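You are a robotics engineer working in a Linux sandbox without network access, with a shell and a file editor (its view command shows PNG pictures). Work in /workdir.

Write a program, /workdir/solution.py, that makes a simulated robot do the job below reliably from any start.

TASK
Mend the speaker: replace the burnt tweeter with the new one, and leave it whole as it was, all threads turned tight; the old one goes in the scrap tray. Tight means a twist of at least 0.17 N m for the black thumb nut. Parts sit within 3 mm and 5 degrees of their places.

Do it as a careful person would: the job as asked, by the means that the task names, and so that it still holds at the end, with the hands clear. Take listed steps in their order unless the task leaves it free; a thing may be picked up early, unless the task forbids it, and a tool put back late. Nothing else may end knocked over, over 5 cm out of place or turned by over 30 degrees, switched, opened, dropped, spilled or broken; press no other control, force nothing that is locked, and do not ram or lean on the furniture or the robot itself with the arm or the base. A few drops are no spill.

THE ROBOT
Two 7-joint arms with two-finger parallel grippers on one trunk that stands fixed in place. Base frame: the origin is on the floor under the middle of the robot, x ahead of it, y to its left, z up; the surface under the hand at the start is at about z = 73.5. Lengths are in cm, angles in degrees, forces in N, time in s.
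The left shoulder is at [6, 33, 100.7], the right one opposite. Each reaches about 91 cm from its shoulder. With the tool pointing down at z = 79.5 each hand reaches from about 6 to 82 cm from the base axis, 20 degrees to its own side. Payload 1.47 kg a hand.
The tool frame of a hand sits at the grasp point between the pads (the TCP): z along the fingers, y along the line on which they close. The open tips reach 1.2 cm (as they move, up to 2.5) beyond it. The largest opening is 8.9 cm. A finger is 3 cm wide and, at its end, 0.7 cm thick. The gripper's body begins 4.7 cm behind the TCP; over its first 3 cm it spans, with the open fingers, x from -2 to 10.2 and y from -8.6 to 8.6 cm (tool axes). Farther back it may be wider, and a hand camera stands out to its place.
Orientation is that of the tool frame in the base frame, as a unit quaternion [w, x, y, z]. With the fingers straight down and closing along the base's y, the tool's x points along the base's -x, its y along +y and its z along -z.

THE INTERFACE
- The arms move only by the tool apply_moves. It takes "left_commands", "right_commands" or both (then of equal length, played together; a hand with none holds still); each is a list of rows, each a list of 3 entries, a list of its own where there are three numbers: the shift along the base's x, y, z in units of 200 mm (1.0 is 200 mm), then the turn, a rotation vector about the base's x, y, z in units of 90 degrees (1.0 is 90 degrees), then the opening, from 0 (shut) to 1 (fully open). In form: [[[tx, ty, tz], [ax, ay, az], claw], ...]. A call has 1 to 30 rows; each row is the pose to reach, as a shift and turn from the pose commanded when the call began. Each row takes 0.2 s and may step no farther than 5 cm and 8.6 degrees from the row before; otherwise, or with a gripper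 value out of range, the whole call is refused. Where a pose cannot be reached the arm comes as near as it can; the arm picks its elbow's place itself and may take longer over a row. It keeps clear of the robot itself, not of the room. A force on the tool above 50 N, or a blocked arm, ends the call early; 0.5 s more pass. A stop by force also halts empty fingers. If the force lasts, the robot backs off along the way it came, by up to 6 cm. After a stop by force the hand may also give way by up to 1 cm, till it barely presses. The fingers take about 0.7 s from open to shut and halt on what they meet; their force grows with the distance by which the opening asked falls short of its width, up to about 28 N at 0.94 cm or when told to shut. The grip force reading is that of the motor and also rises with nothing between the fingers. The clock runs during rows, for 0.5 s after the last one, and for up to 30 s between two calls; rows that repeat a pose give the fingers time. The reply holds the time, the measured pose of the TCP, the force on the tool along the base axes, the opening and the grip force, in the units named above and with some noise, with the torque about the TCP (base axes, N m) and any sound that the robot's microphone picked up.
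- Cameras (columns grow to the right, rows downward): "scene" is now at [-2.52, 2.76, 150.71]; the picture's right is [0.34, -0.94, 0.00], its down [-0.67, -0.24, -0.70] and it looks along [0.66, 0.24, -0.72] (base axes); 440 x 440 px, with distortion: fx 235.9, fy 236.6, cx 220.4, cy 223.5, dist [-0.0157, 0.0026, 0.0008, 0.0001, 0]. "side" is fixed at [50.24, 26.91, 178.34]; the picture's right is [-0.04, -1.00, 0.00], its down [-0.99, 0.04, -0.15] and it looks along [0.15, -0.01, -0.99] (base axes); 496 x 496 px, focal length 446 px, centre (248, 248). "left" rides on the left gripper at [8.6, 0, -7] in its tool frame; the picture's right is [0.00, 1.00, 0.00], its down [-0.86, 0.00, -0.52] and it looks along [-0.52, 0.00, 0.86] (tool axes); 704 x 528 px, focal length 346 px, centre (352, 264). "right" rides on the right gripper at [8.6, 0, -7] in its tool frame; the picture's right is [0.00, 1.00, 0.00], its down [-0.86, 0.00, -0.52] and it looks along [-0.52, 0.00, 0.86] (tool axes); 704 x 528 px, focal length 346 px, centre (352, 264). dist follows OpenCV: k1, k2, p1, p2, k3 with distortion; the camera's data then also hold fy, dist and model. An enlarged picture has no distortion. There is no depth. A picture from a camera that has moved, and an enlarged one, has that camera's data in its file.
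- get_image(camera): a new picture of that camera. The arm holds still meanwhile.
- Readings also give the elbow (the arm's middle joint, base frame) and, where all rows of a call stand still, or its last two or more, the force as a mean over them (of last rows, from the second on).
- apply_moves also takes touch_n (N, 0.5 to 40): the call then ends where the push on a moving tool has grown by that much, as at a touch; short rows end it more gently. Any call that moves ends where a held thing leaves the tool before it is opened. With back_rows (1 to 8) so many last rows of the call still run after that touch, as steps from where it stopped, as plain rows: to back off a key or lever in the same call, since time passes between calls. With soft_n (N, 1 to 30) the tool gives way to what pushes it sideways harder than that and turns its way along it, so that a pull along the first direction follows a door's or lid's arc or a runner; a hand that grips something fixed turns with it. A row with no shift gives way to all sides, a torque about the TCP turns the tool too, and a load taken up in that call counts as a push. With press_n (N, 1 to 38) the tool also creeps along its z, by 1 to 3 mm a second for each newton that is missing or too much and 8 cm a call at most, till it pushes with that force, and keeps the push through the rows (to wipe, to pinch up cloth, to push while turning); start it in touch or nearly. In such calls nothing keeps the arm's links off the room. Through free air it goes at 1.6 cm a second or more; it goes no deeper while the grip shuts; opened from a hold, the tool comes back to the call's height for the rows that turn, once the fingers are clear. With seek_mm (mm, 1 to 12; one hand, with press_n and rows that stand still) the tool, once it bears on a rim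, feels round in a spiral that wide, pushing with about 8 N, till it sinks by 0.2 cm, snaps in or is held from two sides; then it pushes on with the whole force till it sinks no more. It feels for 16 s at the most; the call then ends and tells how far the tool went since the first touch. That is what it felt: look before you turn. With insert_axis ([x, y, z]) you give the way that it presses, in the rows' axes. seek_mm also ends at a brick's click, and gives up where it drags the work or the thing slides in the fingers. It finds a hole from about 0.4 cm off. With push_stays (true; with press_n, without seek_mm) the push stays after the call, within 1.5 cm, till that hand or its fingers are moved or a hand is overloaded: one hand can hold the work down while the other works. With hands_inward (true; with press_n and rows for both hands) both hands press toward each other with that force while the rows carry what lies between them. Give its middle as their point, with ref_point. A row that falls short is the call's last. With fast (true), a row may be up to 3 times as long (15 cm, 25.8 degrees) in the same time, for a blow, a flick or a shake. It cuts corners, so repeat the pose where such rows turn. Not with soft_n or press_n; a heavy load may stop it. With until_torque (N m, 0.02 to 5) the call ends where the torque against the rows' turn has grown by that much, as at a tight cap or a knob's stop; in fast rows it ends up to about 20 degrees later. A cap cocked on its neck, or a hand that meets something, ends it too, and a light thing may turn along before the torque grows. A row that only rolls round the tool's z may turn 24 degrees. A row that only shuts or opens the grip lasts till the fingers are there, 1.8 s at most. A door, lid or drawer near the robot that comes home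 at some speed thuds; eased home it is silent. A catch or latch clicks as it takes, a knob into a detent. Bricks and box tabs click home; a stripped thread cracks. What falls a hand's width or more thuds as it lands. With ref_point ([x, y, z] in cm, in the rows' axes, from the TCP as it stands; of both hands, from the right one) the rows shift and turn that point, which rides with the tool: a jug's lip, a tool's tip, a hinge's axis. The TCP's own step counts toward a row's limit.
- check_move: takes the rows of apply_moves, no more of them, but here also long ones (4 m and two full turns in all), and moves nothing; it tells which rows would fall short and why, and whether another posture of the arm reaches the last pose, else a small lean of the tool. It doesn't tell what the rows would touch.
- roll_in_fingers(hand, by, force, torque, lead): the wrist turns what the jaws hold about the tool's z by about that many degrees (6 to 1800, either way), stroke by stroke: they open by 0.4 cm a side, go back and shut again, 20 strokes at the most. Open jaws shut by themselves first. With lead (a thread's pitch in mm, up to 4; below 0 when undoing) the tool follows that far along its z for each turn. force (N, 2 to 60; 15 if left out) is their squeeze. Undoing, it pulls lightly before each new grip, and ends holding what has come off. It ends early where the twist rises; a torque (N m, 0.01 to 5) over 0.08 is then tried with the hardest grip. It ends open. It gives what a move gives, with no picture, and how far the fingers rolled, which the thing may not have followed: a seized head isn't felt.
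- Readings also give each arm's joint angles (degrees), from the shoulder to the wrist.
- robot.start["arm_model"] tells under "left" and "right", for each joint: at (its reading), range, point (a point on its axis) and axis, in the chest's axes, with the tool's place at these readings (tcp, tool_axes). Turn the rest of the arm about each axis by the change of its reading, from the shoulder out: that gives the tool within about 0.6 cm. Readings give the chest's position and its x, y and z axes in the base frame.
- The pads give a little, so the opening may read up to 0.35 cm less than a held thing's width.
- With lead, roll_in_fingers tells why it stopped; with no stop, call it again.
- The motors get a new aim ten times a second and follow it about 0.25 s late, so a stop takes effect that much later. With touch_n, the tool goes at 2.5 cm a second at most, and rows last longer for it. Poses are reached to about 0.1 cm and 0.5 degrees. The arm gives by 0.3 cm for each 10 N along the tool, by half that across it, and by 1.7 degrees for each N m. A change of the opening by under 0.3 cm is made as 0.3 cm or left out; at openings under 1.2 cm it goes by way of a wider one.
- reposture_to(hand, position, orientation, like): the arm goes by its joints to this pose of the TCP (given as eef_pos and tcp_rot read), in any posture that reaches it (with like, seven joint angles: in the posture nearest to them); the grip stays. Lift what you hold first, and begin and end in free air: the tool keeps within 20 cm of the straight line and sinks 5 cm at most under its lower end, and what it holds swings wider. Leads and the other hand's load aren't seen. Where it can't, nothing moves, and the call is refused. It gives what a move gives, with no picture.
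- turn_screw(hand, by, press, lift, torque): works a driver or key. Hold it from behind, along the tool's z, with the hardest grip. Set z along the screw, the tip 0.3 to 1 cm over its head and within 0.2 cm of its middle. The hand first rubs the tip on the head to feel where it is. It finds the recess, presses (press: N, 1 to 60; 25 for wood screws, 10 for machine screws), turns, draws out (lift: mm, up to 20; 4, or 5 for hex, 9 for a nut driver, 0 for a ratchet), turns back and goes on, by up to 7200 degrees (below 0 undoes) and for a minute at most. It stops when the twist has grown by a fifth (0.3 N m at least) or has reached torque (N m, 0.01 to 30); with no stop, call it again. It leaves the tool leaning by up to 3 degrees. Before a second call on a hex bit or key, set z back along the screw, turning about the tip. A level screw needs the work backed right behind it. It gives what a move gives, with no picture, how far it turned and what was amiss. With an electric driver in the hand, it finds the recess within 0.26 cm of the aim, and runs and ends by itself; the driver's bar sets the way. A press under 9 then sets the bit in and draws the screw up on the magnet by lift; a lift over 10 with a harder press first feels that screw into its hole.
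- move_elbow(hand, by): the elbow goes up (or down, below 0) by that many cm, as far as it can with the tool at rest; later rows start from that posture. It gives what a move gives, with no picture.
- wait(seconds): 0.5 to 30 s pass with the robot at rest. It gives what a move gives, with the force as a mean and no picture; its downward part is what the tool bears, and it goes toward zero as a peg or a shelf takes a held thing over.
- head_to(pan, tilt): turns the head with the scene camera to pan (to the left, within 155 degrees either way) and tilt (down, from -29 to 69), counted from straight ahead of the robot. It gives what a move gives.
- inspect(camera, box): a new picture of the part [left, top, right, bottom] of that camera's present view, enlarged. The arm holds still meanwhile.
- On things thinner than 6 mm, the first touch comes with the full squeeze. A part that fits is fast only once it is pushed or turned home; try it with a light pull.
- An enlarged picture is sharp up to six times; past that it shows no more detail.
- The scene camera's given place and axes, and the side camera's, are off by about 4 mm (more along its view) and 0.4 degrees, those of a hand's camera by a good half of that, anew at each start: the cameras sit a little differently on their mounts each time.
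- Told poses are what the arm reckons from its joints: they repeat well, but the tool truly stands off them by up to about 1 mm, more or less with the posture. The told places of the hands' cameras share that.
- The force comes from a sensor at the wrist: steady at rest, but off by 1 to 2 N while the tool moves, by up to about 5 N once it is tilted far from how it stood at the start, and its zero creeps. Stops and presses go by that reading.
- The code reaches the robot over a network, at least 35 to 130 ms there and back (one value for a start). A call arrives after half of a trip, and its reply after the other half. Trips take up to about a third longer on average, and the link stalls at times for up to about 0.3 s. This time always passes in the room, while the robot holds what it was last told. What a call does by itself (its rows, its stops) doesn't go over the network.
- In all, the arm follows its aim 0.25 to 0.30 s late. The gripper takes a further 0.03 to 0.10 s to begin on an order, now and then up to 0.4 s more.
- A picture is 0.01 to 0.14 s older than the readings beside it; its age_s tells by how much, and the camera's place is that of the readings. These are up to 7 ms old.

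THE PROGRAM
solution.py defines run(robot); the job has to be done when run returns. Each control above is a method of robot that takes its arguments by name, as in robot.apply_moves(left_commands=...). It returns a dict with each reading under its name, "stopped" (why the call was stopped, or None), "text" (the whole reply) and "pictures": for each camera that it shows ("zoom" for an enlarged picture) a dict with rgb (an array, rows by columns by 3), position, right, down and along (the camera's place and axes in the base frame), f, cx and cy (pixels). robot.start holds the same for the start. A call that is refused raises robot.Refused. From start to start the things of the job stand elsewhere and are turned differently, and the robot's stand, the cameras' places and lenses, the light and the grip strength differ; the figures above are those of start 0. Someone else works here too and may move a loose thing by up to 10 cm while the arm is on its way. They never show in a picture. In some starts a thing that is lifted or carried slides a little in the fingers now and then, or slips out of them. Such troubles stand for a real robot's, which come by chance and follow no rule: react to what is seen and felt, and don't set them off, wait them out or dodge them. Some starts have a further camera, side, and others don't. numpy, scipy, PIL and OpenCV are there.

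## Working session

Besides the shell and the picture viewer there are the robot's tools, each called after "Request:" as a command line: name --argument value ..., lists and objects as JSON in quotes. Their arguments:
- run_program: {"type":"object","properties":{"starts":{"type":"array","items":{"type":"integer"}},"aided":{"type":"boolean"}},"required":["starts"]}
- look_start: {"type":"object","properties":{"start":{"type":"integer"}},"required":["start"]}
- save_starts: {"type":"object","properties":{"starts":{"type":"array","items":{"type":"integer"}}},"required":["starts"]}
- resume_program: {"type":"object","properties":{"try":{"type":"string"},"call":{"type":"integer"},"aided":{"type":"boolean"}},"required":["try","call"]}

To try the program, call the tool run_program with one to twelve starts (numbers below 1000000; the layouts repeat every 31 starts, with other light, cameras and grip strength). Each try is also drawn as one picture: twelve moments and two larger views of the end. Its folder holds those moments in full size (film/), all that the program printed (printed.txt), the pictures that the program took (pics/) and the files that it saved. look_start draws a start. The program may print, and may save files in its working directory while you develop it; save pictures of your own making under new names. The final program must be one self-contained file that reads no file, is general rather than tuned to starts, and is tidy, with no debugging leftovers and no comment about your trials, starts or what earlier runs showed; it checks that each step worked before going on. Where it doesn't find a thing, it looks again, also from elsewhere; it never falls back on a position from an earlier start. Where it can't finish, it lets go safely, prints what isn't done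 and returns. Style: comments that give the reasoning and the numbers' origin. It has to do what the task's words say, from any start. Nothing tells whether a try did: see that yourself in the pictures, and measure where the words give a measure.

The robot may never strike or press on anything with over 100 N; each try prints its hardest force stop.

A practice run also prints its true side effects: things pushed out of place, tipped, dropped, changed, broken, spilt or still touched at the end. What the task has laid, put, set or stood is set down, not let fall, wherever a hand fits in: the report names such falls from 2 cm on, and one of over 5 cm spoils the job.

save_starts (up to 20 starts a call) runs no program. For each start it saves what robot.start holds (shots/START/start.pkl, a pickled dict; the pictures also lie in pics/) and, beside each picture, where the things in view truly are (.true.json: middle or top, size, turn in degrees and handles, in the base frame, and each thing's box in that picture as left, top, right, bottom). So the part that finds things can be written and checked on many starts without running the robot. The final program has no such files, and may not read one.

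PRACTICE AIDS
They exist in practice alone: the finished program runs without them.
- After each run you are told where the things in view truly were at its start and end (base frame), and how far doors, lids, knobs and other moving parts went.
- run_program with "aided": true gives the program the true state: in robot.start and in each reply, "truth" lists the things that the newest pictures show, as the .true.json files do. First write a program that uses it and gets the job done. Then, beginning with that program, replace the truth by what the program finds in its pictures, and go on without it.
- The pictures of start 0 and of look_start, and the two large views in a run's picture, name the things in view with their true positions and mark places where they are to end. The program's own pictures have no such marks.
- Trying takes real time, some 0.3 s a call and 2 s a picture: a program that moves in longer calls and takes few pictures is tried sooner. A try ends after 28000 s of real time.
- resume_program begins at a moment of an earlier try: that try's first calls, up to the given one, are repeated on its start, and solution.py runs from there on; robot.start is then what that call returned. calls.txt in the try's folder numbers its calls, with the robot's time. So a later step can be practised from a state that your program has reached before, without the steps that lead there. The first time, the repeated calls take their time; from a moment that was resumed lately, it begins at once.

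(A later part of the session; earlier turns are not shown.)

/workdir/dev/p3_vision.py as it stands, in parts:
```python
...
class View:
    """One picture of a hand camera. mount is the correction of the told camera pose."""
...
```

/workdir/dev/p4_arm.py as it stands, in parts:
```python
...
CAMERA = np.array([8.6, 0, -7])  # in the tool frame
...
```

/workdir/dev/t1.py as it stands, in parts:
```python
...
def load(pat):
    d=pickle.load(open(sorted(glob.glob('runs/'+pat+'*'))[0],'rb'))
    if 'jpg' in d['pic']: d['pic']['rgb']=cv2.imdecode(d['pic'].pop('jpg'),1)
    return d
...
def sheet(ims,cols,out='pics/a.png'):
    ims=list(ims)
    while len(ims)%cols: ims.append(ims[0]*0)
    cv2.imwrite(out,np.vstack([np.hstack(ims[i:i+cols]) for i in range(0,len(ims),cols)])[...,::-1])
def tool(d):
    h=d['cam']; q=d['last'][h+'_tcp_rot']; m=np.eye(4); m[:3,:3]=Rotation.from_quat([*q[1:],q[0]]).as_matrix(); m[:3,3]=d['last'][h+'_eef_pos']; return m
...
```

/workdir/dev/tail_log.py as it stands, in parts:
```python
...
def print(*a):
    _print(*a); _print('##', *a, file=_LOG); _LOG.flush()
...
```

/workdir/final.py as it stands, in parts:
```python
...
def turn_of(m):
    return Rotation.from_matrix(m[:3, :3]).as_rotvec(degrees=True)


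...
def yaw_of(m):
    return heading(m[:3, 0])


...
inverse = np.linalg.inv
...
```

```bash
cd /workdir && ls runs runs/012_start30 | head -80; cat runs/012_start30/printed.txt; grep -v "^[0-9]* t.*\(roll\|is_on_thread\)" runs/012_start30/log.txt | cut -c1-220 | head -230
```

```text
runs:
003_start0
004_start1
005_start1
006_start1
007_start1
008_start1
009_start30
010_start30
011_start30
012_start1
012_start30

runs/012_start30:
cal.pkl
calls.txt
film
film.png
log.txt
pics
printed.txt
q0004.pkl
q0006.pkl
q0009.pkl
q0011.pkl
q0013.pkl
q0015.pkl
q0018.pkl
q0020.pkl
q0027.pkl
q0030.pkl
q0032.pkl
q0087.pkl
q0088.pkl
q0094.pkl
q0098.pkl
q0100.pkl
q0155.pkl
q0156.pkl
q0162.pkl
q0166.pkl
q0168.pkl
q0176.pkl
solution.py
Done: find the speaker, the tray and the new tweeter.
Done: measure the speaker.
Done: take off the near nut.
Done: take off the far nut.
Trouble: there is no bare place for the face plate.
Trouble: there is no bare place for the face plate.
Trouble: there is no bare place for the face plate.
Trouble: there is no bare place for the face plate.
Trouble: there is no bare place for the face plate.
Trouble: there is no bare place for the face plate.
Not done: take off the face plate; put the burnt tweeter in the scrap tray; put the new tweeter in; put the face plate back; screw the far nut tight; screw the near nut tight; slide the speaker back
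1 t3.0 unfold<survey<_run_code r [44.04, -39.6, 106.01] f-0.3 l10.1 F [0.5, -0.1, 0.1] T 0.01 w 8.88 g 0.0
2 t7.0 unfold<survey<_run_code l [60.44, 21.24, 116.01] f-12.0 l20.0 F [-0.1, -1.1, 0.3] T 0.07 w 8.88 g 0.1
3 t8.0 follow<move<travel<look_out<survey l [60.45, 21.14, 115.9] f-12.6 l20.0 F [0.1, -1.0, 0.3] T 0.07 w 8.88 g 0.0
4 get_image look<look_out<survey
    see speaker 42 True [76.11 21.84 81.  ] -14.1 [0.99, 0.74, 0.59] TRUE [([76.1, 21.6, 81.7], -104.0, 0)]
    see scrap tray 42 True [65.87 39.58 73.5 ] -0.0 [0.96, 0.83, 0.64] TRUE []
    see new tweeter 42 True [55.33  0.72 75.3 ] 0.0 [0.91, 0.9, 0.9, 0.9] TRUE [([55.3, 0.4, 75.1], 95.0, 0)]
5 t18.4 follow<move<travel<look_out<survey l [58.54, 50.28, 105.98] f18.3 l19.7 F [-0.2, -0.5, 0.8] T 0.03 w 8.88 g 0.0
6 get_image look<look_out<survey
    see speaker 42 False [0.24, 0.22, 0.17] TRUE [([76.1, 21.6, 81.7], -104.0, 0)]
## Done: find the speaker, the tray and the new tweeter.
7 t20.5 set_claw<study_speaker l [58.56, 50.23, 106.0] f18.3 l19.7 F [0.0, -0.5, 0.7] T 0.03 w 8.88 g 0.0
8 t25.0 follow<move<travel<study_speaker l [74.56, 22.05, 92.98] f-99.0 l0.2 F [0.2, 0.1, -0.1] T 0.01 w 8.88 g 0.1
9 get_image look<study_speaker<_run_code
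    see speaker 1.5 True [76.2  21.83 81.  ] -14.1 [0.99] TRUE [([76.1, 21.6, 81.7], -104.0, 0)]
10 t28.5 follow<move<travel<study_speaker l [72.96, 22.31, 98.13] f-8.8 l0.3 F [0.0, 0.0, 0.1] T 0.01 w 8.88 g 0.1
11 get_image look<study_speaker<_run_code
    see speaker 1.5 True [76.08 21.79 81.  ] -14.2 [0.88] TRUE [([76.1, 21.6, 81.7], -104.0, 0)]
12 t32.0 follow<move<travel<study_speaker l [74.58, 22.13, 93.01] f80.9 l0.2 F [0.4, 0.0, -0.1] T 0.0 w 8.88 g 0.1
13 get_image look<study_speaker<_run_code
    see speaker 1.5 True [76.18 21.58 81.  ] -14.1 [0.99] TRUE [([76.1, 21.6, 81.7], -104.0, 0)]
14 t35.6 follow<move<travel<study_speaker l [75.32, 21.97, 90.06] f-8.9 l0.3 F [0.0, -0.3, -0.1] T -0.01 w 8.88 g 0.0
15 get_image look<study_speaker<_run_code
    see speaker 1.5 True [76.06 21.71 81.  ] -14.0 [0.8] TRUE [([76.1, 21.6, 81.7], -104.0, 0)]
    cal [-0.04 -0.09 -0.09] [ 0.03 -0.01  0.56] [76.19 21.7  81.  ] -14.597403777443098 0.23995290811685177
## Done: measure the speaker.
16 t37.1 set_claw<slide_speaker<draw_speaker_near<take_off_nut l [75.32, 21.94, 90.01] f-8.9 l0.1 F [0.0, 0.0, 0.2] T 0.01 w 7.59 g 0.0
17 t38.1 follow<move<travel<slide_speaker<draw_speaker_near l [74.17, 22.16, 87.46] f-14.7 l0.1 F [0.1, -0.2, -0.2] T 0.01 w 7.59 g 0.0
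18 get_image look<slide_speaker<draw_speaker_near<take_off_nut
    see speaker 1.5 False [0.4] TRUE [([76.1, 21.6, 81.7], -104.0, 0)]
    see speaker 13 False [0.27, 0.23, 0.23] TRUE [([76.1, 21.6, 81.7], -104.0, 0)]
19 t40.5 follow<move<travel<look_out<hunt l [70.57, 22.58, 93.98] f-9.1 l20.0 F [0.1, -0.9, 0.5] T 0.05 w 7.59 g 0.1
20 get_image look<look_out<hunt<slide_speaker<draw_speaker_near<take_off_nut
    see speaker 24.0 True [76.16 21.73 81.  ] -14.6 [0.99, 0.7, 0.17] TRUE [([76.1, 21.6, 81.7], -104.0, 0)]
21 t43.4 follow<move<close_on<slide_speaker<draw_speaker_near l [74.23, 22.26, 86.53] f-14.6 l0.0 F [0.4, -0.3, 0.1] T 0.0 w 7.59 g 0.0
22 t45.7 follow<close_on<slide_speaker<draw_speaker_near<take_off_nut l [74.25, 22.24, 83.45] f-14.6 l0.0 F [0.1, 0.1, 0.1] T 0.01 w 7.59 g 0.2
23 t47.2 set_claw<close_on<slide_speaker<draw_speaker_near<take_off_nut l [74.2, 22.1, 83.54] f-14.4 l0.2 F [-1.9, -1.9, 0.7] T 0.36 w 5.61 g 27.3
24 t50.4 follow<slide_speaker<draw_speaker_near<take_off_nut l [68.78, 23.4, 83.48] f-12.4 l0.7 F [11.6, -0.8, -0.2] T 0.88 w 5.79 g 27.7
25 t52.7 set_claw<slide_speaker<draw_speaker_near<take_off_nut l [68.7, 23.41, 83.49] f-11.6 l0.7 F [0.2, 0.0, -0.3] T 0.0 w 7.56 g 0.0 left hand out of reach, approached as far as the arm can: row 1 (row 1: the arm can'
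26 t54.1 follow<move<rise<slide_speaker<draw_speaker_near l [68.34, 23.23, 88.46] f-11.6 l0.7 F [0.3, -0.1, 0.0] T 0.01 w 7.56 g 0.0
27 get_image look<slide_speaker<draw_speaker_near<take_off_nut
    see speaker 1.5 True [71.24 23.13 81.  ] -9.1 [0.91] TRUE [([71.2, 23.0, 81.7], -99.0, 0)]
28 t55.7 set_claw<approach<unscrew<take_off_nut l [68.35, 23.23, 88.45] f-11.5 l0.6 F [0.2, -0.1, 0.2] T 0.0 w 3.84 g 0.0
29 t57.1 follow<move<travel<approach<unscrew l [66.82, 23.87, 95.17] f7.7 l0.6 F [0.2, 0.1, 0.2] T -0.01 w 3.84 g 0.0
30 get_image look<approach<unscrew<take_off_nut
    see speaker 1.5 True [71.26 23.08 81.  ] -9.2 [0.99] TRUE [([71.2, 23.0, 81.7], -99.0, 0)]
    see near nut 1.5 True [66.79 23.81 82.4 ] 0.0 [0.9, 0.65, 0.6, 0.6] TRUE [([66.7, 23.7, 83.1], -99.0, 0), ([75.6, 22.4, 83.1], -99.0, 0)]
31 t58.8 follow<move<travel<approach<unscrew l [66.77, 23.77, 88.67] f1.8 l0.2 F [0.1, 0.4, 0.0] T 0.0 w 3.84 g 0.1
32 get_image look<approach<unscrew<take_off_nut
    see speaker 1.5 True [71.25 23.1  81.  ] -9.2 [0.95] TRUE [([71.2, 23.0, 81.7], -99.0, 0)]
    see near nut 1.5 True [66.77 23.82 82.4 ] 0.0 [0.87, 0.5, 0.48, 0.47] TRUE [([66.7, 23.7, 83.1], -99.0, 0), ([75.6, 22.4, 83.1], -99.0, 0)]
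33 t63.6 follow<move<close_on<unscrew<take_off_nut l [66.85, 23.82, 88.1] f-127.5 l0.1 F [0.3, -0.1, -0.1] T 0.0 w 3.84 g 0.0
34 t65.6 follow<close_on<unscrew<take_off_nut l [66.83, 23.82, 85.17] f-127.4 l0.1 F [0.2, -0.1, 0.0] T 0.02 w 3.84 g 0.0
35 t66.9 set_claw<close_on<unscrew<take_off_nut l [66.81, 23.83, 85.19] f-127.9 l0.1 F [0.0, 0.1, 0.1] T 0.0 w 2.4 g 27.6
84 t161.8 follow<unscrew<take_off_nut l [66.79, 23.79, 87.35] f112.3 l0.3 F [0.0, 0.0, 0.0] T 0.0 w 2.4 g 27.8
85 t165.6 follow<move<travel<set_aside<take_off_nut l [66.95, 51.54, 87.56] f18.1 l0.6 F [-0.3, 0.3, -0.6] T 0.0 w 2.4 g 27.9
86 t166.6 follow<move<travel<set_aside<take_off_nut l [67.0, 51.5, 85.21] f17.4 l0.2 F [0.1, 0.3, -0.2] T 0.0 w 2.4 g 27.7
87 get_image look<check_hold<check_hold<set_aside<take_off_nut
88 inspect look_closely<check_hold<check_hold<set_aside<take_off_nut
    held [ 0.2  -0.08  2.74] [ 0.  0. -1.] [0.35, 0.89, 0.3]
89 t171.2 follow<set_aside<take_off_nut l [66.87, 51.36, 77.3] f17.4 l0.2 F [-0.1, 0.0, -0.1] T 0.01 w 2.4 g 27.9
90 t172.3 follow<move<lower<set_aside<take_off_nut l [66.89, 51.35, 77.08] f17.4 l0.2 F [-0.1, 0.0, -0.2] T 0.01 w 2.4 g 28.2
91 t174.8 follow<lower<set_aside<take_off_nut l [66.87, 51.39, 76.32] f17.4 l0.2 F [-0.2, -0.4, 0.4] T -0.01 w 2.4 g 28.1 stopped in row 10 (left hand): the force on the tool changed by as much as was asked; the commande
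92 t175.8 set_claw<release<set_aside<take_off_nut l [66.78, 51.37, 76.31] f17.4 l0.2 F [0.0, 0.0, 0.1] T 0.0 w 3.87 g 0.0
93 t177.2 follow<move<rise<set_aside<take_off_nut l [66.83, 51.37, 81.33] f17.4 l0.2 F [0.4, -0.1, 0.0] T 0.0 w 3.87 g 0.0
94 get_image look<set_aside<take_off_nut
    see near nut 2.5 True [67.12 51.53 73.5 ] 0.0 [0.93, 0.48, 0.41] TRUE [([67.1, 51.4, 74.2], 44.0, 0), ([75.6, 22.4, 83.1], -99.0, 0)]
## Done: take off the near nut.
95 t178.4 set_claw<approach<unscrew<take_off_nut l [66.83, 51.37, 81.33] f17.4 l0.2 F [0.3, 0.0, 0.0] T 0.0 w 3.87 g 0.1
96 t179.6 follow<move<travel<approach<unscrew l [66.82, 51.37, 87.2] f17.4 l0.3 F [0.0, -0.1, -0.1] T -0.01 w 3.87 g 0.0
97 t181.9 follow<move<travel<approach<unscrew l [73.94, 22.62, 95.15] f5.5 l0.3 F [0.1, -0.2, -0.1] T -0.01 w 3.87 g 0.1
98 get_image look<approach<unscrew<take_off_nut
    see speaker 1.5 True [71.24 23.16 81.  ] -9.1 [0.99] TRUE [([71.1, 23.0, 81.7], -99.0, 0)]
    see far nut 1.5 True [75.67 22.46 82.4 ] 0.0 [0.91, 0.91, 0.64, 0.63] TRUE [([67.1, 51.4, 74.2], 44.0, 0), ([75.6, 22.4, 83.1], -99.0, 0)]
99 t183.6 follow<move<travel<approach<unscrew l [75.61, 22.46, 88.61] f-0.0 l0.3 F [0.2, 0.2, -0.2] T 0.0 w 3.87 g 0.0
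100 get_image look<approach<unscrew<take_off_nut
    see speaker 1.5 True [71.22 23.19 81.  ] -9.1 [0.82] TRUE [([71.1, 23.0, 81.7], -99.0, 0)]
    see far nut 1.5 True [75.63 22.49 82.4 ] 0.0 [0.84, 0.55, 0.5, 0.42] TRUE [([67.1, 51.4, 74.2], 44.0, 0), ([75.6, 22.4, 83.1], -99.0, 0)]
101 t188.2 follow<move<close_on<unscrew<take_off_nut l [75.68, 22.52, 88.13] f-128.7 l0.3 F [0.0, 0.2, -0.1] T 0.01 w 3.87 g 0.1
102 t190.2 follow<close_on<unscrew<take_off_nut l [75.64, 22.51, 85.1] f-128.7 l0.3 F [0.0, 0.2, 0.1] T 0.01 w 3.87 g 0.0
103 t191.3 set_claw<close_on<unscrew<take_off_nut l [75.67, 22.49, 85.11] f-128.6 l0.3 F [1.4, -0.4, 0.2] T 0.01 w 2.4 g 28.1
152 t286.6 follow<unscrew<take_off_nut l [75.69, 22.42, 87.36] f111.3 l0.1 F [0.0, -0.1, -0.1] T -0.01 w 2.4 g 28.1
153 t291.7 follow<move<travel<set_aside<take_off_nut l [56.95, -8.55, 87.61] f-39.3 l0.3 F [0.0, 0.0, -0.1] T 0.0 w 2.4 g 28.3
154 t292.7 follow<move<travel<set_aside<take_off_nut l [56.97, -8.52, 85.21] f-39.2 l0.2 F [0.1, 0.1, -0.3] T 0.0 w 2.4 g 28.3
155 get_image look<check_hold<check_hold<set_aside<take_off_nut
156 inspect look_closely<check_hold<check_hold<set_aside<take_off_nut
    held [-0.01 -0.11  2.82] [-0. -0. -1.] [0.9, 0.9, 0.28]
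157 t297.2 follow<set_aside<take_off_nut l [56.93, -8.62, 77.37] f-39.2 l0.2 F [0.2, 0.0, 0.1] T 0.0 w 2.4 g 27.9
158 t298.2 follow<move<lower<set_aside<take_off_nut l [56.96, -8.63, 77.17] f-39.2 l0.2 F [0.1, 0.2, -0.2] T 0.0 w 2.4 g 28.4
159 t300.9 follow<lower<set_aside<take_off_nut l [56.94, -8.62, 76.3] f-39.2 l0.2 F [0.0, 0.2, 0.2] T -0.01 w 2.4 g 28.1 stopped in row 10 (left hand): the force on the tool changed by as much as was asked; the commanded
160 t302.1 set_claw<release<set_aside<take_off_nut l [56.94, -8.63, 76.29] f-39.2 l0.2 F [0.1, 0.2, 0.0] T -0.01 w 3.87 g 0.0
161 t303.5 follow<move<rise<set_aside<take_off_nut l [56.98, -8.54, 81.3] f-39.2 l0.2 F [0.2, 0.0, -0.1] T -0.01 w 3.87 g 0.1
162 get_image look<set_aside<take_off_nut
    see far nut 2.5 True [57.1  -8.58 73.5 ] 0.0 [0.9, 0.42, 0.38] TRUE [([67.1, 51.4, 74.2], 44.0, 0), ([57.0, -8.7, 74.2], -8.0, 0)]
## Done: take off the far nut.
163 t305.0 set_claw<approach<pick_up<take_off_plate l [56.98, -8.54, 81.3] f-39.2 l0.2 F [0.3, -0.1, 0.0] T -0.01 w 7.59 g 0.1
164 t306.2 follow<move<travel<approach<pick_up l [56.94, -8.6, 86.36] f-39.2 l0.2 F [0.1, 0.1, -0.3] T -0.01 w 7.59 g 0.1
165 t308.9 follow<move<travel<approach<pick_up l [71.23, 23.24, 93.49] f-8.9 l0.2 F [0.2, -0.3, -0.2] T -0.01 w 7.59 g 0.0
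166 get_image look<approach<pick_up<take_off_plate
    see speaker 1.5 True [71.23 23.18 81.  ] -9.0 [0.99] TRUE [([71.1, 23.1, 81.7], -98.0, 0)]
    see face plate 1.5 True [71.23 23.2  81.  ] -9.0 [0.97, 0.53, 0.48] TRUE [([71.1, 23.1, 81.7], -98.0, 0)]
167 t310.4 follow<move<travel<approach<pick_up l [71.23, 23.21, 86.93] f-9.1 l0.1 F [0.2, -0.3, -0.1] T 0.0 w 7.59 g 0.1
168 get_image look<approach<pick_up<take_off_plate
    see speaker 1.5 False [0.57] TRUE [([71.1, 23.1, 81.7], -98.0, 0)]
    see speaker 13 False [0.31, 0.29, 0.2] TRUE [([71.1, 23.1, 81.7], -98.0, 0)]
    see face plate 1.5 True [71.19 23.19 81.  ] -9.0 [0.96, 0.45, 0.26] TRUE [([71.1, 23.1, 81.7], -98.0, 0)]
169 t312.5 follow<move<close_on<pick_up<take_off_plate l [71.21, 23.21, 86.45] f-9.1 l0.1 F [0.0, -0.2, 0.1] T 0.0 w 7.59 g 0.1
170 t314.7 follow<close_on<pick_up<take_off_plate l [71.21, 23.13, 83.45] f-9.1 l0.1 F [0.1, -0.1, 0.0] T -0.01 w 7.59 g 0.1
171 t316.2 set_claw<close_on<pick_up<take_off_plate l [71.2, 23.11, 83.46] f-9.1 l0.3 F [0.0, -0.1, 0.1] T 0.01 w 5.61 g 27.9
172 t318.3 follow<pick_up<take_off_plate l [71.2, 23.15, 86.1] f-9.1 l0.3 F [0.1, 0.3, -1.9] T -0.01 w 5.61 g 27.3
173 t319.4 follow<move<travel<set_aside<take_off_plate l [71.22, 23.17, 87.29] f-9.1 l0.3 F [0.2, -0.2, -2.0] T -0.01 w 5.61 g 27.9
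174 t323.1 follow<move<travel<set_aside<take_off_plate l [64.05, 64.43, 87.22] f28.2 l0.2 F [0.3, 0.0, -1.9] T -0.01 w 5.61 g 27.6
175 t324.2 follow<move<travel<set_aside<take_off_plate l [64.01, 64.41, 84.94] f28.2 l0.2 F [0.0, 0.0, -1.8] T -0.01 w 5.61 g 28.4
176 get_image look<check_hold<check_hold<set_aside<take_off_plate
    held [ 0.05 -0.11  2.47] [ 0.    0.01 -1.  ] [0.89, 0.9, 0.35]
## Trouble: there is no bare place for the face plate.
177 t326.4 follow<move<rise<back_off l [64.06, 64.4, 88.98] f28.2 l0.2 F [0.1, 0.0, -1.9] T -0.01 w 5.61 g 28.5
## Trouble: there is no bare place for the face plate.
## Trouble: there is no bare place for the face plate.
## Trouble: there is no bare place for the face plate.
## Trouble: there is no bare place for the face plate.
## Trouble: there is no bare place for the face plate.
## Not done: take off the face plate; put the burnt tweeter in the scrap tray; put the new tweeter in; put the face plate back; screw the far nut tight; screw the near nut tight; slide the speaker back
```

View /workdir/start0/pics/000_scene.png

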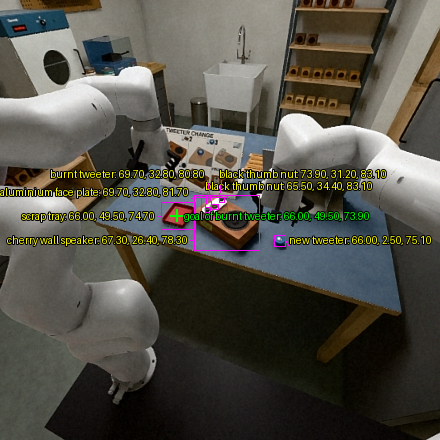

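```bash
cd /workdir && cat > dev/t8.py <<'EOF'
exec(open('dev/t1.py').read())
ims=[]
for n in ('q0004','q0006','q0018','q0168','q0176','q0087'):
    d=load('012_start30/'+n); ims.append(cv2.resize(d['pic']['rgb'],(600,450),interpolation=cv2.INTER_AREA))
sheet(ims,3)
EOF
python dev/t8.py
```

```text
(no output)
```

View /workdir/pics/a.png

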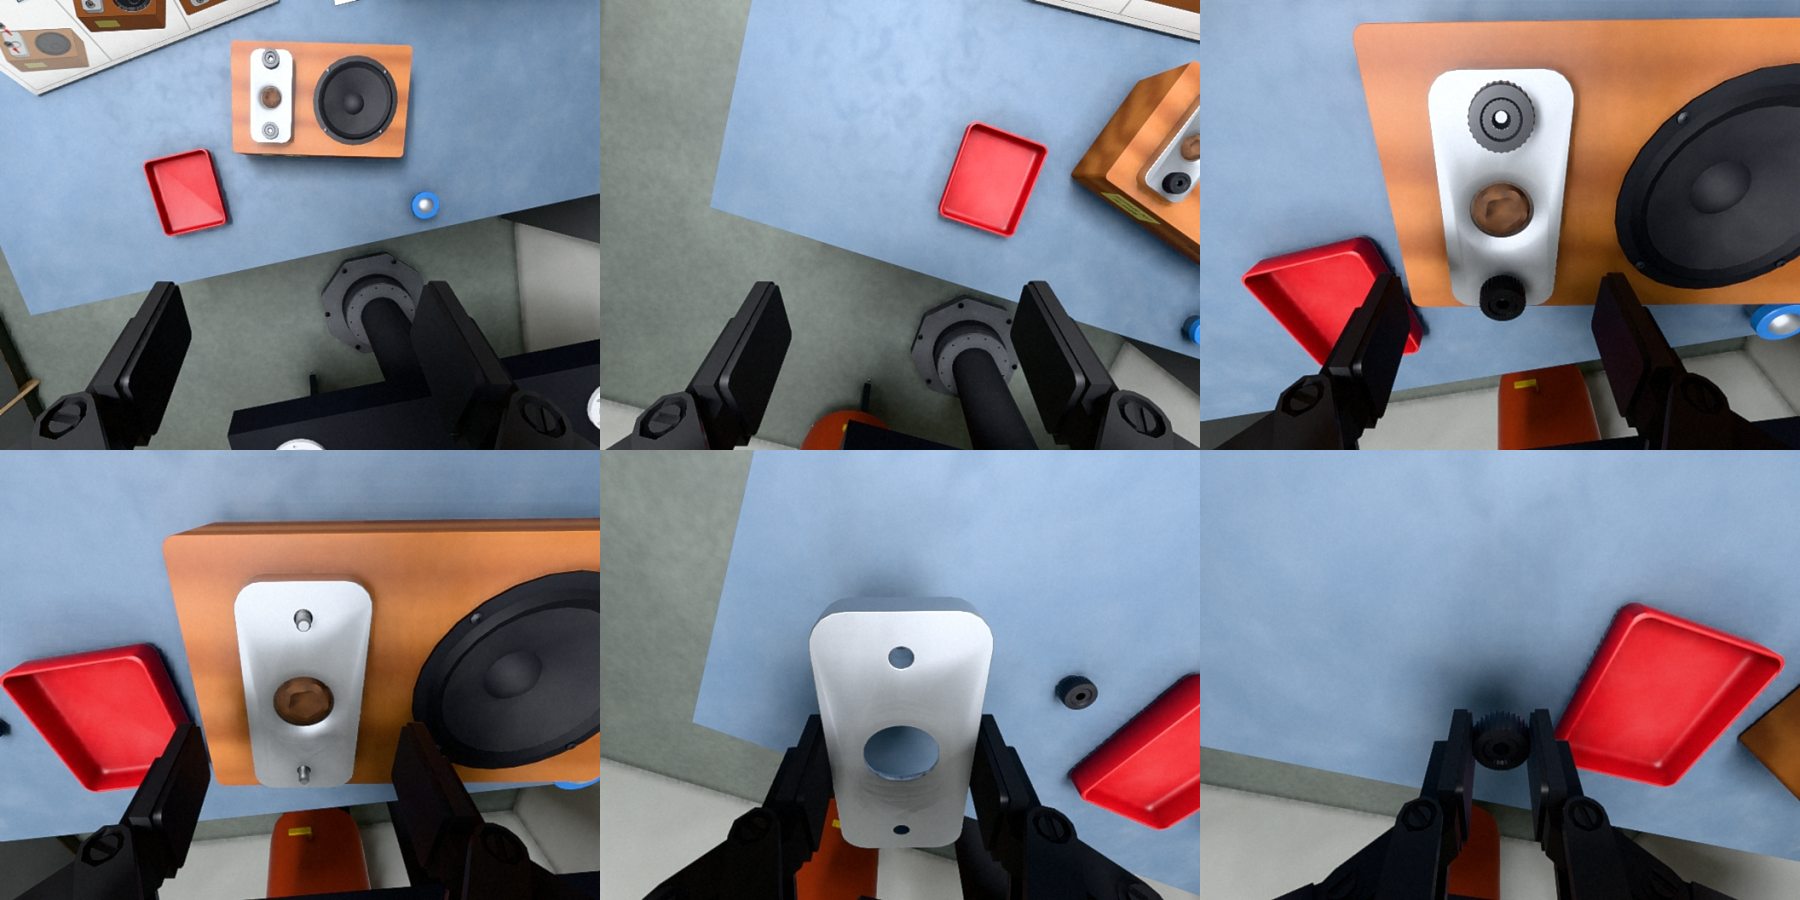

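```bash
cd /workdir && cat > dev/t9.py <<'EOF'
exec(open('dev/t1.py').read())
import os
nom=np.eye(4); s,c=np.sin(np.radians(31)),np.cos(np.radians(31)); nom[:3,:3]=np.column_stack([[0,1,0],[-c,0,-s],[-s,0,c]]); nom[:3,3]=CAMERA
for run in ('012_start30','012_start1'):
  print(run)
  for f in sorted(glob.glob(f'runs/{run}/q*.pkl')):
    d=load(run+'/'+os.path.basename(f))
    if d['pic']['f']>400: continue
    v=View(d['pic'],np.eye(4)); t=tool(d); n=t@nom
    print(os.path.basename(f),'f%6.1f'%yaw_of(t),'world',v.told[:3,3]-n[:3,3],'rot world',turn_of(v.told@inverse(n)),'rot tool',turn_of(inverse(n)@v.told), d['pic'].get('age_s'))
import pickle
for s in range(0,6):
    st=pickle.load(open(f'shots/{s}/start.pkl','rb'))
    for h in ('left','right'):
        q=st[h+'_tcp_rot']; m=np.eye(4); m[:3,:3]=Rotation.from_quat([*q[1:],q[0]]).as_matrix(); m[:3,3]=st[h+'_eef_pos']
        v=View(st['pictures'][h],np.eye(4)); n=m@nom
        print(s,h,v.told[:3,3]-n[:3,3],turn_of(v.told@inverse(n)), st['pictures'][h]['f'])
EOF
python dev/t9.py
```

```text
012_start30
q0004.pkl f -12.6 world [ 0.037  0.13  -0.053] rot world [-0.023  0.105  0.05 ] rot tool [-0.097  0.054 -0.04 ] 0.056
q0006.pkl f  18.3 world [-0.003  0.102 -0.056] rot world [-0.101  0.018  0.038] rot tool [-0.049  0.096 -0.02 ] 0.035
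q0009.pkl f -99.0 world [ 0.055  0.164 -0.044] rot world [ 0.077 -0.099  0.051] rot tool [-0.092 -0.047 -0.088] 0.025
q0011.pkl f  -8.8 world [ 0.028  0.127 -0.084] rot world [-0.044  0.097  0.084] rot tool [-0.09   0.093 -0.041] 0.04
q0013.pkl f  80.9 world [ 0.063  0.079 -0.048] rot world [-0.226 -0.082 -0.025] rot tool [-0.21   0.087  0.082] 0.052
q0015.pkl f  -8.9 world [ 0.019  0.097 -0.073] rot world [-0.039  0.022  0.033] rot tool [-0.016  0.053 -0.006] 0.024
q0018.pkl f -14.7 world [ 0.023  0.137 -0.008] rot world [ 0.021  0.026 -0.026] rot tool [-0.03  -0.026  0.015] 0.056
q0020.pkl f  -9.1 world [ 0.013  0.137 -0.096] rot world [-0.072  0.102 -0.002] rot tool [-0.09   0.085  0.019] 0.044
q0027.pkl f -11.6 world [ 0.048  0.156 -0.054] rot world [-0.101  0.139  0.07 ] rot tool [-0.116  0.145  0.003] 0.024
q0030.pkl f   7.7 world [ 0.039  0.107 -0.093] rot world [-0.165  0.134  0.022] rot tool [-0.155  0.137  0.054] 0.049
q0032.pkl f   1.8 world [ 0.018  0.109 -0.077] rot world [-0.128  0.103 -0.028] rot tool [-0.107  0.092  0.088] 0.03
q0087.pkl f  17.4 world [ 0.039  0.11  -0.044] rot world [-0.1    0.083  0.073] rot tool [-0.109  0.098 -0.026] 0.043
q0094.pkl f  17.4 world [ 0.019  0.09  -0.094] rot world [-0.089  0.027  0.078] rot tool [-0.052  0.106 -0.027] 0.025
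q0098.pkl f   5.5 world [ 0.046  0.135 -0.046] rot world [-0.118  0.137  0.07 ] rot tool [-0.148  0.126 -0.006] 0.048
q0100.pkl f  -0.0 world [ 0.022  0.082 -0.025] rot world [-0.055 -0.017  0.01 ] rot tool [0.017 0.052 0.02 ] 0.045
q0155.pkl f -39.2 world [ 0.02   0.106 -0.058] rot world [-0.013  0.048  0.016] rot tool [-0.03   0.043  0.008] 0.032
q0162.pkl f -39.2 world [ 0.02   0.126 -0.068] rot world [-0.03   0.022  0.004] rot tool [0.002 0.034 0.016] 0.048
q0166.pkl f  -8.9 world [ 0.022  0.13  -0.043] rot world [ 0.045  0.05  -0.076] rot tool [-0.056 -0.071  0.046] 0.024
q0168.pkl f  -9.1 world [-0.004  0.12  -0.051] rot world [-0.055  0.079 -0.01 ] rot tool [-0.069  0.052  0.043] 0.052
q0176.pkl f  28.2 world [ 0.03   0.114 -0.072] rot world [-0.058  0.094  0.017] rot tool [-0.111  0.015 -0.011] 0.046
012_start1
q0004.pkl f -12.3 world [-0.163  0.049 -0.095] rot world [0.096 0.115 0.148] rot tool [-0.133 -0.041 -0.158] 0.027
q0006.pkl f  18.2 world [-0.192 -0.006 -0.065] rot world [-0.057  0.152  0.1  ] rot tool [-0.161  0.026 -0.097] 0.04
q0009.pkl f -96.8 world [-0.179  0.059 -0.076] rot world [ 0.164 -0.082  0.107] rot tool [-0.173  0.002 -0.124] 0.051
q0011.pkl f  -6.8 world [-0.178  0.009 -0.109] rot world [ 0.051  0.168 -0.056] rot tool [-0.173 -0.041  0.049] 0.025
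q0014.pkl f -96.7 world [-0.129  0.079 -0.078] rot world [0.189 0.011 0.043] rot tool [-0.186  0.051 -0.019] 0.034
q0016.pkl f  -6.8 world [-0.155  0.036 -0.066] rot world [ 0.054  0.127 -0.056] rot tool [-0.133 -0.062  0.029] 0.025
q0018.pkl f  83.5 world [-0.111  0.026 -0.089] rot world [-0.135  0.014 -0.066] rot tool [-0.135 -0.033  0.057] 0.049
q0020.pkl f  -6.8 world [-0.165  0.04  -0.044] rot world [0.092 0.132 0.027] rot tool [-0.142 -0.051 -0.062] 0.042
q0022.pkl f  -7.5 world [-0.195  0.014 -0.057] rot world [0.11  0.024 0.046] rot tool [-0.038 -0.095 -0.066] 0.038
q0025.pkl f-103.1 world [-0.133  0.088 -0.069] rot world [ 0.223 -0.151  0.152] rot tool [-0.251 -0.004 -0.18 ] 0.041
q0027.pkl f -13.1 world [-0.185  0.053 -0.048] rot world [ 0.046  0.068 -0.021] rot tool [-0.076 -0.037  0.003] 0.048
q0029.pkl f  76.9 world [-0.176 -0.014 -0.084] rot world [-0.076 -0.084  0.086] rot tool [-0.056  0.129 -0.022] 0.025
q0031.pkl f -13.0 world [-0.173  0.016 -0.061] rot world [0.069 0.063 0.061] rot tool [-0.077 -0.014 -0.079] 0.052
q0034.pkl f  44.9 world [-0.142  0.032 -0.094] rot world [-0.058  0.101 -0.067] rot tool [-0.112 -0.061  0.042] 0.047
q0036.pkl f  44.8 world [-0.153  0.041 -0.061] rot world [-0.125  0.073  0.066] rot tool [-0.14   0.066 -0.037] 0.046
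q0092.pkl f -37.3 world [-0.176  0.064 -0.018] rot world [ 0.072 -0.025  0.062] rot tool [-0.024 -0.03  -0.091] 0.029
q0099.pkl f -37.3 world [-0.163  0.09  -0.084] rot world [0.068 0.06  0.083] rot tool [-0.089  0.028 -0.08 ] 0.037
q0103.pkl f  45.0 world [-0.192 -0.003 -0.11 ] rot world [ 0.035  0.074 -0.06 ] rot tool [-0.028 -0.097  0.011] 0.023
q0105.pkl f  44.9 world [-0.106  0.027 -0.063] rot world [-0.106  0.127  0.035] rot tool [-0.165  0.005 -0.038] 0.051
q0161.pkl f  22.0 world [-0.164  0.04  -0.07 ] rot world [-0.073  0.075 -0.042] rot tool [-0.097  0.012  0.056] 0.044
q0168.pkl f  21.7 world [-0.182  0.009 -0.085] rot world [0.029 0.101 0.022] rot tool [-0.083 -0.043 -0.053] 0.038
q0172.pkl f  49.2 world [-0.143  0.035 -0.058] rot world [-0.117  0.128  0.077] rot tool [-0.172  0.022 -0.077] 0.027
q0174.pkl f  49.2 world [-0.133  0.045 -0.088] rot world [-0.118  0.145  0.095] rot tool [-0.184  0.021 -0.099] 0.022
q0182.pkl f  34.3 world [-0.152  0.013 -0.079] rot world [-0.12   0.107  0.016] rot tool [-0.156  0.041  0.007] 0.023
q0187.pkl f -29.7 world [-0.174  0.065 -0.073] rot world [ 0.03   0.086 -0.043] rot tool [-0.09  -0.008  0.045] 0.03
0 left [ 0.09  -0.117 -0.06 ] [ 0.045 -0.102  0.028] 345.6
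0 right [ 0.04 -0.08 -0.01] [-0.011 -0.09  -0.028] 345.6
1 left [-0.126  0.032 -0.093] [-0.012 -0.201  0.093] 345.6
1 right [-0.05   0.013  0.   ] [ 0.036 -0.164  0.051] 345.6
2 left [ 0.1   -0.147 -0.06 ] [-0.001 -0.151  0.04 ] 345.6
2 right [ 0.08  -0.071  0.02 ] [-0.01  -0.11   0.116] 345.6
3 left [ 0.086  0.08  -0.057] [-0.091 -0.14   0.125] 345.6
3 right [ 0.11   0.067 -0.   ] [-0.019 -0.159  0.127] 345.6
4 left [-0.08 -0.11 -0.08] [-0.059 -0.159  0.045] 345.6
4 right [-0.07 -0.01  0.  ] [-0.04  -0.151  0.054] 345.6
5 left [ 0.11   0.076 -0.07 ] [ 0.056 -0.08   0.045] 345.6
5 right [ 0.11   0.023 -0.01 ] [ 0.02  -0.097  0.121] 345.6
```

```bash
cd /workdir && sed -n 22,27p runs/012_start30/calls.txt | cut -c1-700; grep -v "^[0-9]* t.*\(roll\|is_on_thread\)" runs/012_start1/log.txt | cut -c1-200 | head -70; sed -n 60,75p runs/012_start30/log.txt | cut -c1-200
```

```text
22 45.7 s apply_moves
23 47.2 s apply_moves
24 50.4 s apply_moves
25 52.7 s apply_moves
26 54.1 s apply_moves
27 54.2 s get_image
1 t3.0 unfold<survey<_run_code r [43.97, -39.62, 105.97] f-0.1 l10.0 F [0.1, 0.2, 0.0] T -0.01 w 8.88 g 0.1
2 t6.8 unfold<survey<_run_code l [60.43, 21.11, 115.98] f-12.2 l19.8 F [-0.1, -0.2, -0.3] T 0.01 w 8.88 g 0.0
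3 t7.8 follow<move<travel<look_out<survey l [60.48, 21.3, 115.98] f-12.3 l20.3 F [-0.3, -0.2, -0.4] T 0.02 w 8.88 g 0.2
4 get_image look<look_out<survey
    see speaker 42 True [61.67 26.55 81.  ] 49.5 [0.99, 0.73, 0.61] TRUE [([62.1, 26.0, 81.7], -40.0, 0)]
    see scrap tray 42 True [65.49 44.95 73.5 ] -0.5 [0.96, 0.91, 0.68] TRUE []
    see new tweeter 42 True [56.87  2.18 75.3 ] 0.0 [0.86, 0.86, 0.86, 0.86] TRUE [([57.4, 1.5, 75.1], 39.0, 0)]
5 t17.5 follow<move<travel<look_out<survey l [58.52, 50.26, 105.96] f18.2 l20.2 F [-0.1, -0.4, -0.3] T 0.01 w 8.88 g 0.2
6 get_image look<look_out<survey
    see speaker 42 True [61.41 26.3  81.  ] 49.5 [0.96, 0.63, 0.17] TRUE [([62.1, 26.0, 81.7], -40.0, 0)]
## Done: find the speaker, the tray and the new tweeter.
7 t19.7 set_claw<study_speaker l [58.53, 50.24, 105.98] f18.2 l20.2 F [0.0, -0.3, -0.3] T 0.01 w 8.88 g 0.1
8 t23.9 follow<move<travel<study_speaker l [61.44, 26.27, 93.04] f-96.8 l0.2 F [0.1, -0.1, -0.2] T 0.0 w 8.88 g 0.1
9 get_image look<study_speaker<_run_code
    see speaker 1.5 False [0.49] TRUE [([62.1, 26.0, 81.7], -40.0, 0)]
    see speaker 13 False [0.3, 0.29, 0.16] TRUE [([62.1, 26.0, 81.7], -40.0, 0)]
10 t28.3 follow<move<travel<look_out<hunt l [55.73, 26.97, 93.97] f-6.8 l20.3 F [0.0, -0.3, -0.5] T 0.01 w 8.88 g 0.1
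11 get_image look<look_out<hunt<study_speaker
    see speaker 24.0 True [61.7  26.44 81.  ] 49.7 [0.98, 0.66, 0.16] TRUE [([62.1, 26.0, 81.7], -40.0, 0)]
## Trouble: the speaker isn't where it was.
12 t30.1 set_claw<study_speaker l [55.74, 26.98, 93.96] f-6.9 l20.2 F [-0.1, -0.3, -0.4] T 0.01 w 8.88 g 0.0
13 t33.8 follow<move<travel<study_speaker l [61.72, 26.42, 93.03] f-96.7 l0.4 F [0.1, 0.1, -0.2] T 0.0 w 8.88 g 0.1
14 get_image look<study_speaker<_run_code
    see speaker 1.5 True [62.36 26.36 81.  ] 49.7 [0.79] TRUE [([62.1, 26.0, 81.7], -40.0, 0)]
15 t37.3 follow<move<travel<study_speaker l [61.64, 26.47, 97.98] f-6.8 l0.2 F [0.1, 0.1, -0.2] T 0.0 w 8.88 g 0.1
16 get_image look<study_speaker<_run_code
    see speaker 1.5 True [61.73 26.43 81.  ] 49.4 [0.98] TRUE [([62.1, 26.0, 81.7], -40.0, 0)]
17 t40.8 follow<move<travel<study_speaker l [61.69, 26.39, 92.95] f83.5 l0.2 F [-0.1, -0.2, 0.1] T -0.01 w 8.88 g 0.1
18 get_image look<study_speaker<_run_code
    see speaker 1.5 True [61.66 25.8  81.  ] 49.4 [0.91] TRUE [([62.1, 26.0, 81.7], -40.0, 0)]
19 t44.3 follow<move<travel<study_speaker l [61.74, 26.45, 89.95] f-6.8 l0.2 F [-0.1, 0.1, 0.0] T 0.01 w 8.88 g 0.0
20 get_image look<study_speaker<_run_code
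    see speaker 1.5 False [0.33] TRUE [([62.1, 26.0, 81.7], -40.0, 0)]
    see speaker 13 False [0.32, 0.3, 0.18] TRUE [([62.1, 26.0, 81.7], -40.0, 0)]
21 t46.4 follow<move<travel<look_out<hunt l [56.0, 26.53, 93.97] f-7.5 l20.0 F [-0.2, -0.3, -0.5] T 0.02 w 8.88 g 0.0
22 get_image look<look_out<hunt<study_speaker
    see speaker 24.0 True [72.07 17.63 81.  ] -130.3 [0.65, 0.43, 0.16] TRUE [([62.1, 26.0, 81.7], -40.0, 0)]
## Trouble: the speaker isn't where it was.
23 t48.2 set_claw<study_speaker l [56.02, 26.52, 93.99] f-7.5 l20.0 F [0.0, -0.2, -0.4] T 0.01 w 8.88 g 0.1
24 t52.1 follow<move<travel<study_speaker l [72.09, 17.63, 93.0] f-103.1 l0.1 F [0.0, -0.1, -0.3] T 0.0 w 8.88 g 0.0
25 get_image look<study_speaker<_run_code
    see speaker 1.5 False [0.61] TRUE [([62.1, 26.0, 81.7], -40.0, 0)]
    see speaker 13 True [62.43 26.37 81.  ] 49.4 [0.86, 0.16, 0.16] TRUE [([62.1, 26.0, 81.7], -40.0, 0)]
26 t56.1 follow<move<travel<study_speaker l [72.11, 17.61, 97.96] f-13.1 l0.1 F [-0.2, -0.2, -0.1] T 0.0 w 8.88 g 0.1
27 get_image look<study_speaker<_run_code
    see speaker 1.5 True [61.76 26.5  81.  ] 49.4 [0.94] TRUE [([62.1, 26.0, 81.7], -40.0, 0)]
28 t59.7 follow<move<travel<study_speaker l [72.11, 17.69, 93.03] f76.9 l0.3 F [-0.1, 0.1, -0.3] T 0.0 w 8.88 g 0.0
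29 get_image look<study_speaker<_run_code
    see speaker 1.5 True [61.61 25.81 81.  ] 49.6 [0.95] TRUE [([62.1, 26.0, 81.7], -40.0, 0)]
30 t63.2 follow<move<travel<study_speaker l [72.07, 17.64, 90.03] f-13.0 l0.2 F [0.0, -0.2, -0.1] T 0.0 w 8.88 g 0.0
31 get_image look<study_speaker<_run_code
    see speaker 1.5 True [61.82 26.49 81.  ] 49.5 [0.76] TRUE [([62.1, 26.0, 81.7], -40.0, 0)]
    cal [ 0.34 -0.23 -0.1 ] [ 0.22  0.02 -0.04] [62.03 26.1  81.01] 49.4580727931273 0.2679796783967439
## Done: measure the speaker.
32 t64.9 set_claw<approach<unscrew<take_off_nut l [72.06, 17.63, 90.03] f-12.9 l0.2 F [0.0, -0.2, -0.1] T 0.0 w 3.95 g 0.0
33 t67.4 follow<move<travel<approach<unscrew l [59.08, 22.68, 95.14] f44.9 l0.1 F [0.1, -0.3, -0.3] T -0.01 w 3.95 g 0.1
34 get_image look<approach<unscrew<take_off_nut
    see speaker 1.5 False [0.33] TRUE [([62.1, 26.0, 81.7], -40.0, 0)]
    see speaker 13 False [0.36, 0.29, 0.19] TRUE [([62.1, 26.0, 81.7], -40.0, 0)]
    see near nut 1.5 True [59.11 22.64 82.4 ] 0.0 [0.88, 0.64, 0.6, 0.59] TRUE [([59.2, 22.5, 83.1], -40.0, 0), ([65.0, 29.4, 83.1], -40.0, 0)]
35 t69.6 follow<move<travel<approach<unscrew l [59.11, 22.64, 88.63] f44.8 l0.2 F [-0.2, -0.1, -0.1] T 0.01 w 3.95 g 0.1
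36 get_image look<approach<unscrew<take_off_nut
    see speaker 1.5 False [0.25] TRUE [([62.1, 26.0, 81.7], -40.0, 0)]
    see speaker 13 False [0.23, 0.23, 0.2] TRUE [([62.1, 26.0, 81.7], -40.0, 0)]
    see near nut 1.5 True [59.11 22.63 82.4 ] 0.0 [0.88, 0.53, 0.44, 0.42] TRUE [([59.2, 22.5, 83.1], -40.0, 0), ([65.0, 29.4, 83.1], -40.0, 0)]
37 t75.6 follow<move<close_on<unscrew<take_off_nut l [59.13, 22.63, 88.15] f-131.1 l0.1 F [0.0, 0.0, -0.3] T 0.01 w 3.95 g 0.1
38 t76.5 follow<move<close_on<unscrew<take_off_nut l [59.13, 22.64, 88.14] f-131.0 l0.1 F [-0.1, -0.1, -0.3] T 0.01 w 3.95 g 0.0
39 t78.5 follow<close_on<unscrew<take_off_nut l [59.04, 22.66, 85.16] f-131.0 l0.1 F [0.0, 0.0, 0.0] T 0.01 w 3.95 g 0.1
40 t79.8 set_claw<close_on<unscrew<take_off_nut l [59.2, 22.62, 85.2] f-131.0 l0.0 F [2.2, -1.6, -0.3] T 0.0 w 2.4 g 27.8
89 t175.9 follow<unscrew<take_off_nut l [59.07, 22.65, 87.37] f109.0 l0.3 F [-0.1, -0.4, -0.3] T -0.01 w 2.4 g 27.5
41 t79.6 roll<unscrew<take_off_nut l [66.79, 23.55, 85.33] f112.2 l0.2 F [-0.5, -2.8, -0.1] T -0.01 w 2.4 g 28.0
42 t80.7 is_on_thread<unscrew<take_off_nut l [66.79, 23.55, 85.33] f112.2 l0.3 F [0.6, -2.8, -0.1] T 0.0 w 2.4 g 27.7
43 t81.9 is_on_thread<unscrew<take_off_nut l [66.79, 23.54, 85.33] f112.2 l0.3 F [1.5, -2.9, -4.4] T 0.01 w 2.4 g 27.6
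44 t82.7 is_on_thread<unscrew<take_off_nut l [66.79, 23.54, 85.33] f112.2 l0.3 F [-0.3, -2.8, 0.0] T 0.0 w 2.4 g 27.7
45 t86.0 roll<unscrew<take_off_nut l [66.81, 23.85, 85.3] f-127.7 l0.3 F [0.2, 0.2, -0.1] T -0.01 w 3.87 g 0.0
46 t89.2 roll<unscrew<take_off_nut l [66.78, 23.54, 85.34] f112.4 l0.1 F [-0.3, -2.8, 0.0] T -0.03 w 2.4 g 27.7
47 t90.2 is_on_thread<unscrew<take_off_nut l [66.77, 23.54, 85.34] f112.4 l0.3 F [-1.1, -3.4, 0.1] T -0.01 w 2.4 g 28.0
48 t91.5 is_on_thread<unscrew<take_off_nut l [66.78, 23.54, 85.34] f112.4 l0.2 F [0.6, -3.5, -4.3] T 0.0 w 2.4 g 27.9
49 t92.3 is_on_thread<unscrew<take_off_nut l [66.78, 23.54, 85.34] f112.4 l0.2 F [-1.6, -3.3, 0.1] T 0.01 w 2.4 g 27.9
50 t95.5 roll<unscrew<take_off_nut l [66.81, 23.81, 85.34] f-127.6 l0.3 F [0.3, 0.0, 0.2] T 0.01 w 3.87 g 0.1
51 t98.8 roll<unscrew<take_off_nut l [66.77, 23.56, 85.39] f112.6 l0.4 F [-1.5, -2.1, 0.1] T 0.0 w 2.4 g 28.4
52 t99.8 is_on_thread<unscrew<take_off_nut l [66.77, 23.56, 85.39] f112.3 l0.3 F [-1.9, -2.1, 0.0] T 0.04 w 2.4 g 27.9
53 t101.1 is_on_thread<unscrew<take_off_nut l [66.77, 23.56, 85.39] f112.3 l0.3 F [0.0, -2.4, -4.8] T 0.0 w 2.4 g 27.7
54 t101.9 is_on_thread<unscrew<take_off_nut l [66.77, 23.56, 85.39] f112.3 l0.3 F [-1.3, -2.6, -0.1] T 0.02 w 2.4 g 27.6
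55 t105.1 roll<unscrew<take_off_nut l [66.81, 23.82, 85.49] f-127.6 l0.4 F [0.0, -0.1, -0.2] T 0.01 w 3.87 g 0.1
56 t108.6 roll<unscrew<take_off_nut l [66.76, 23.57, 85.48] f112.3 l0.3 F [-2.1, -2.2, 0.1] T 0.0 w 2.4 g 27.6
```

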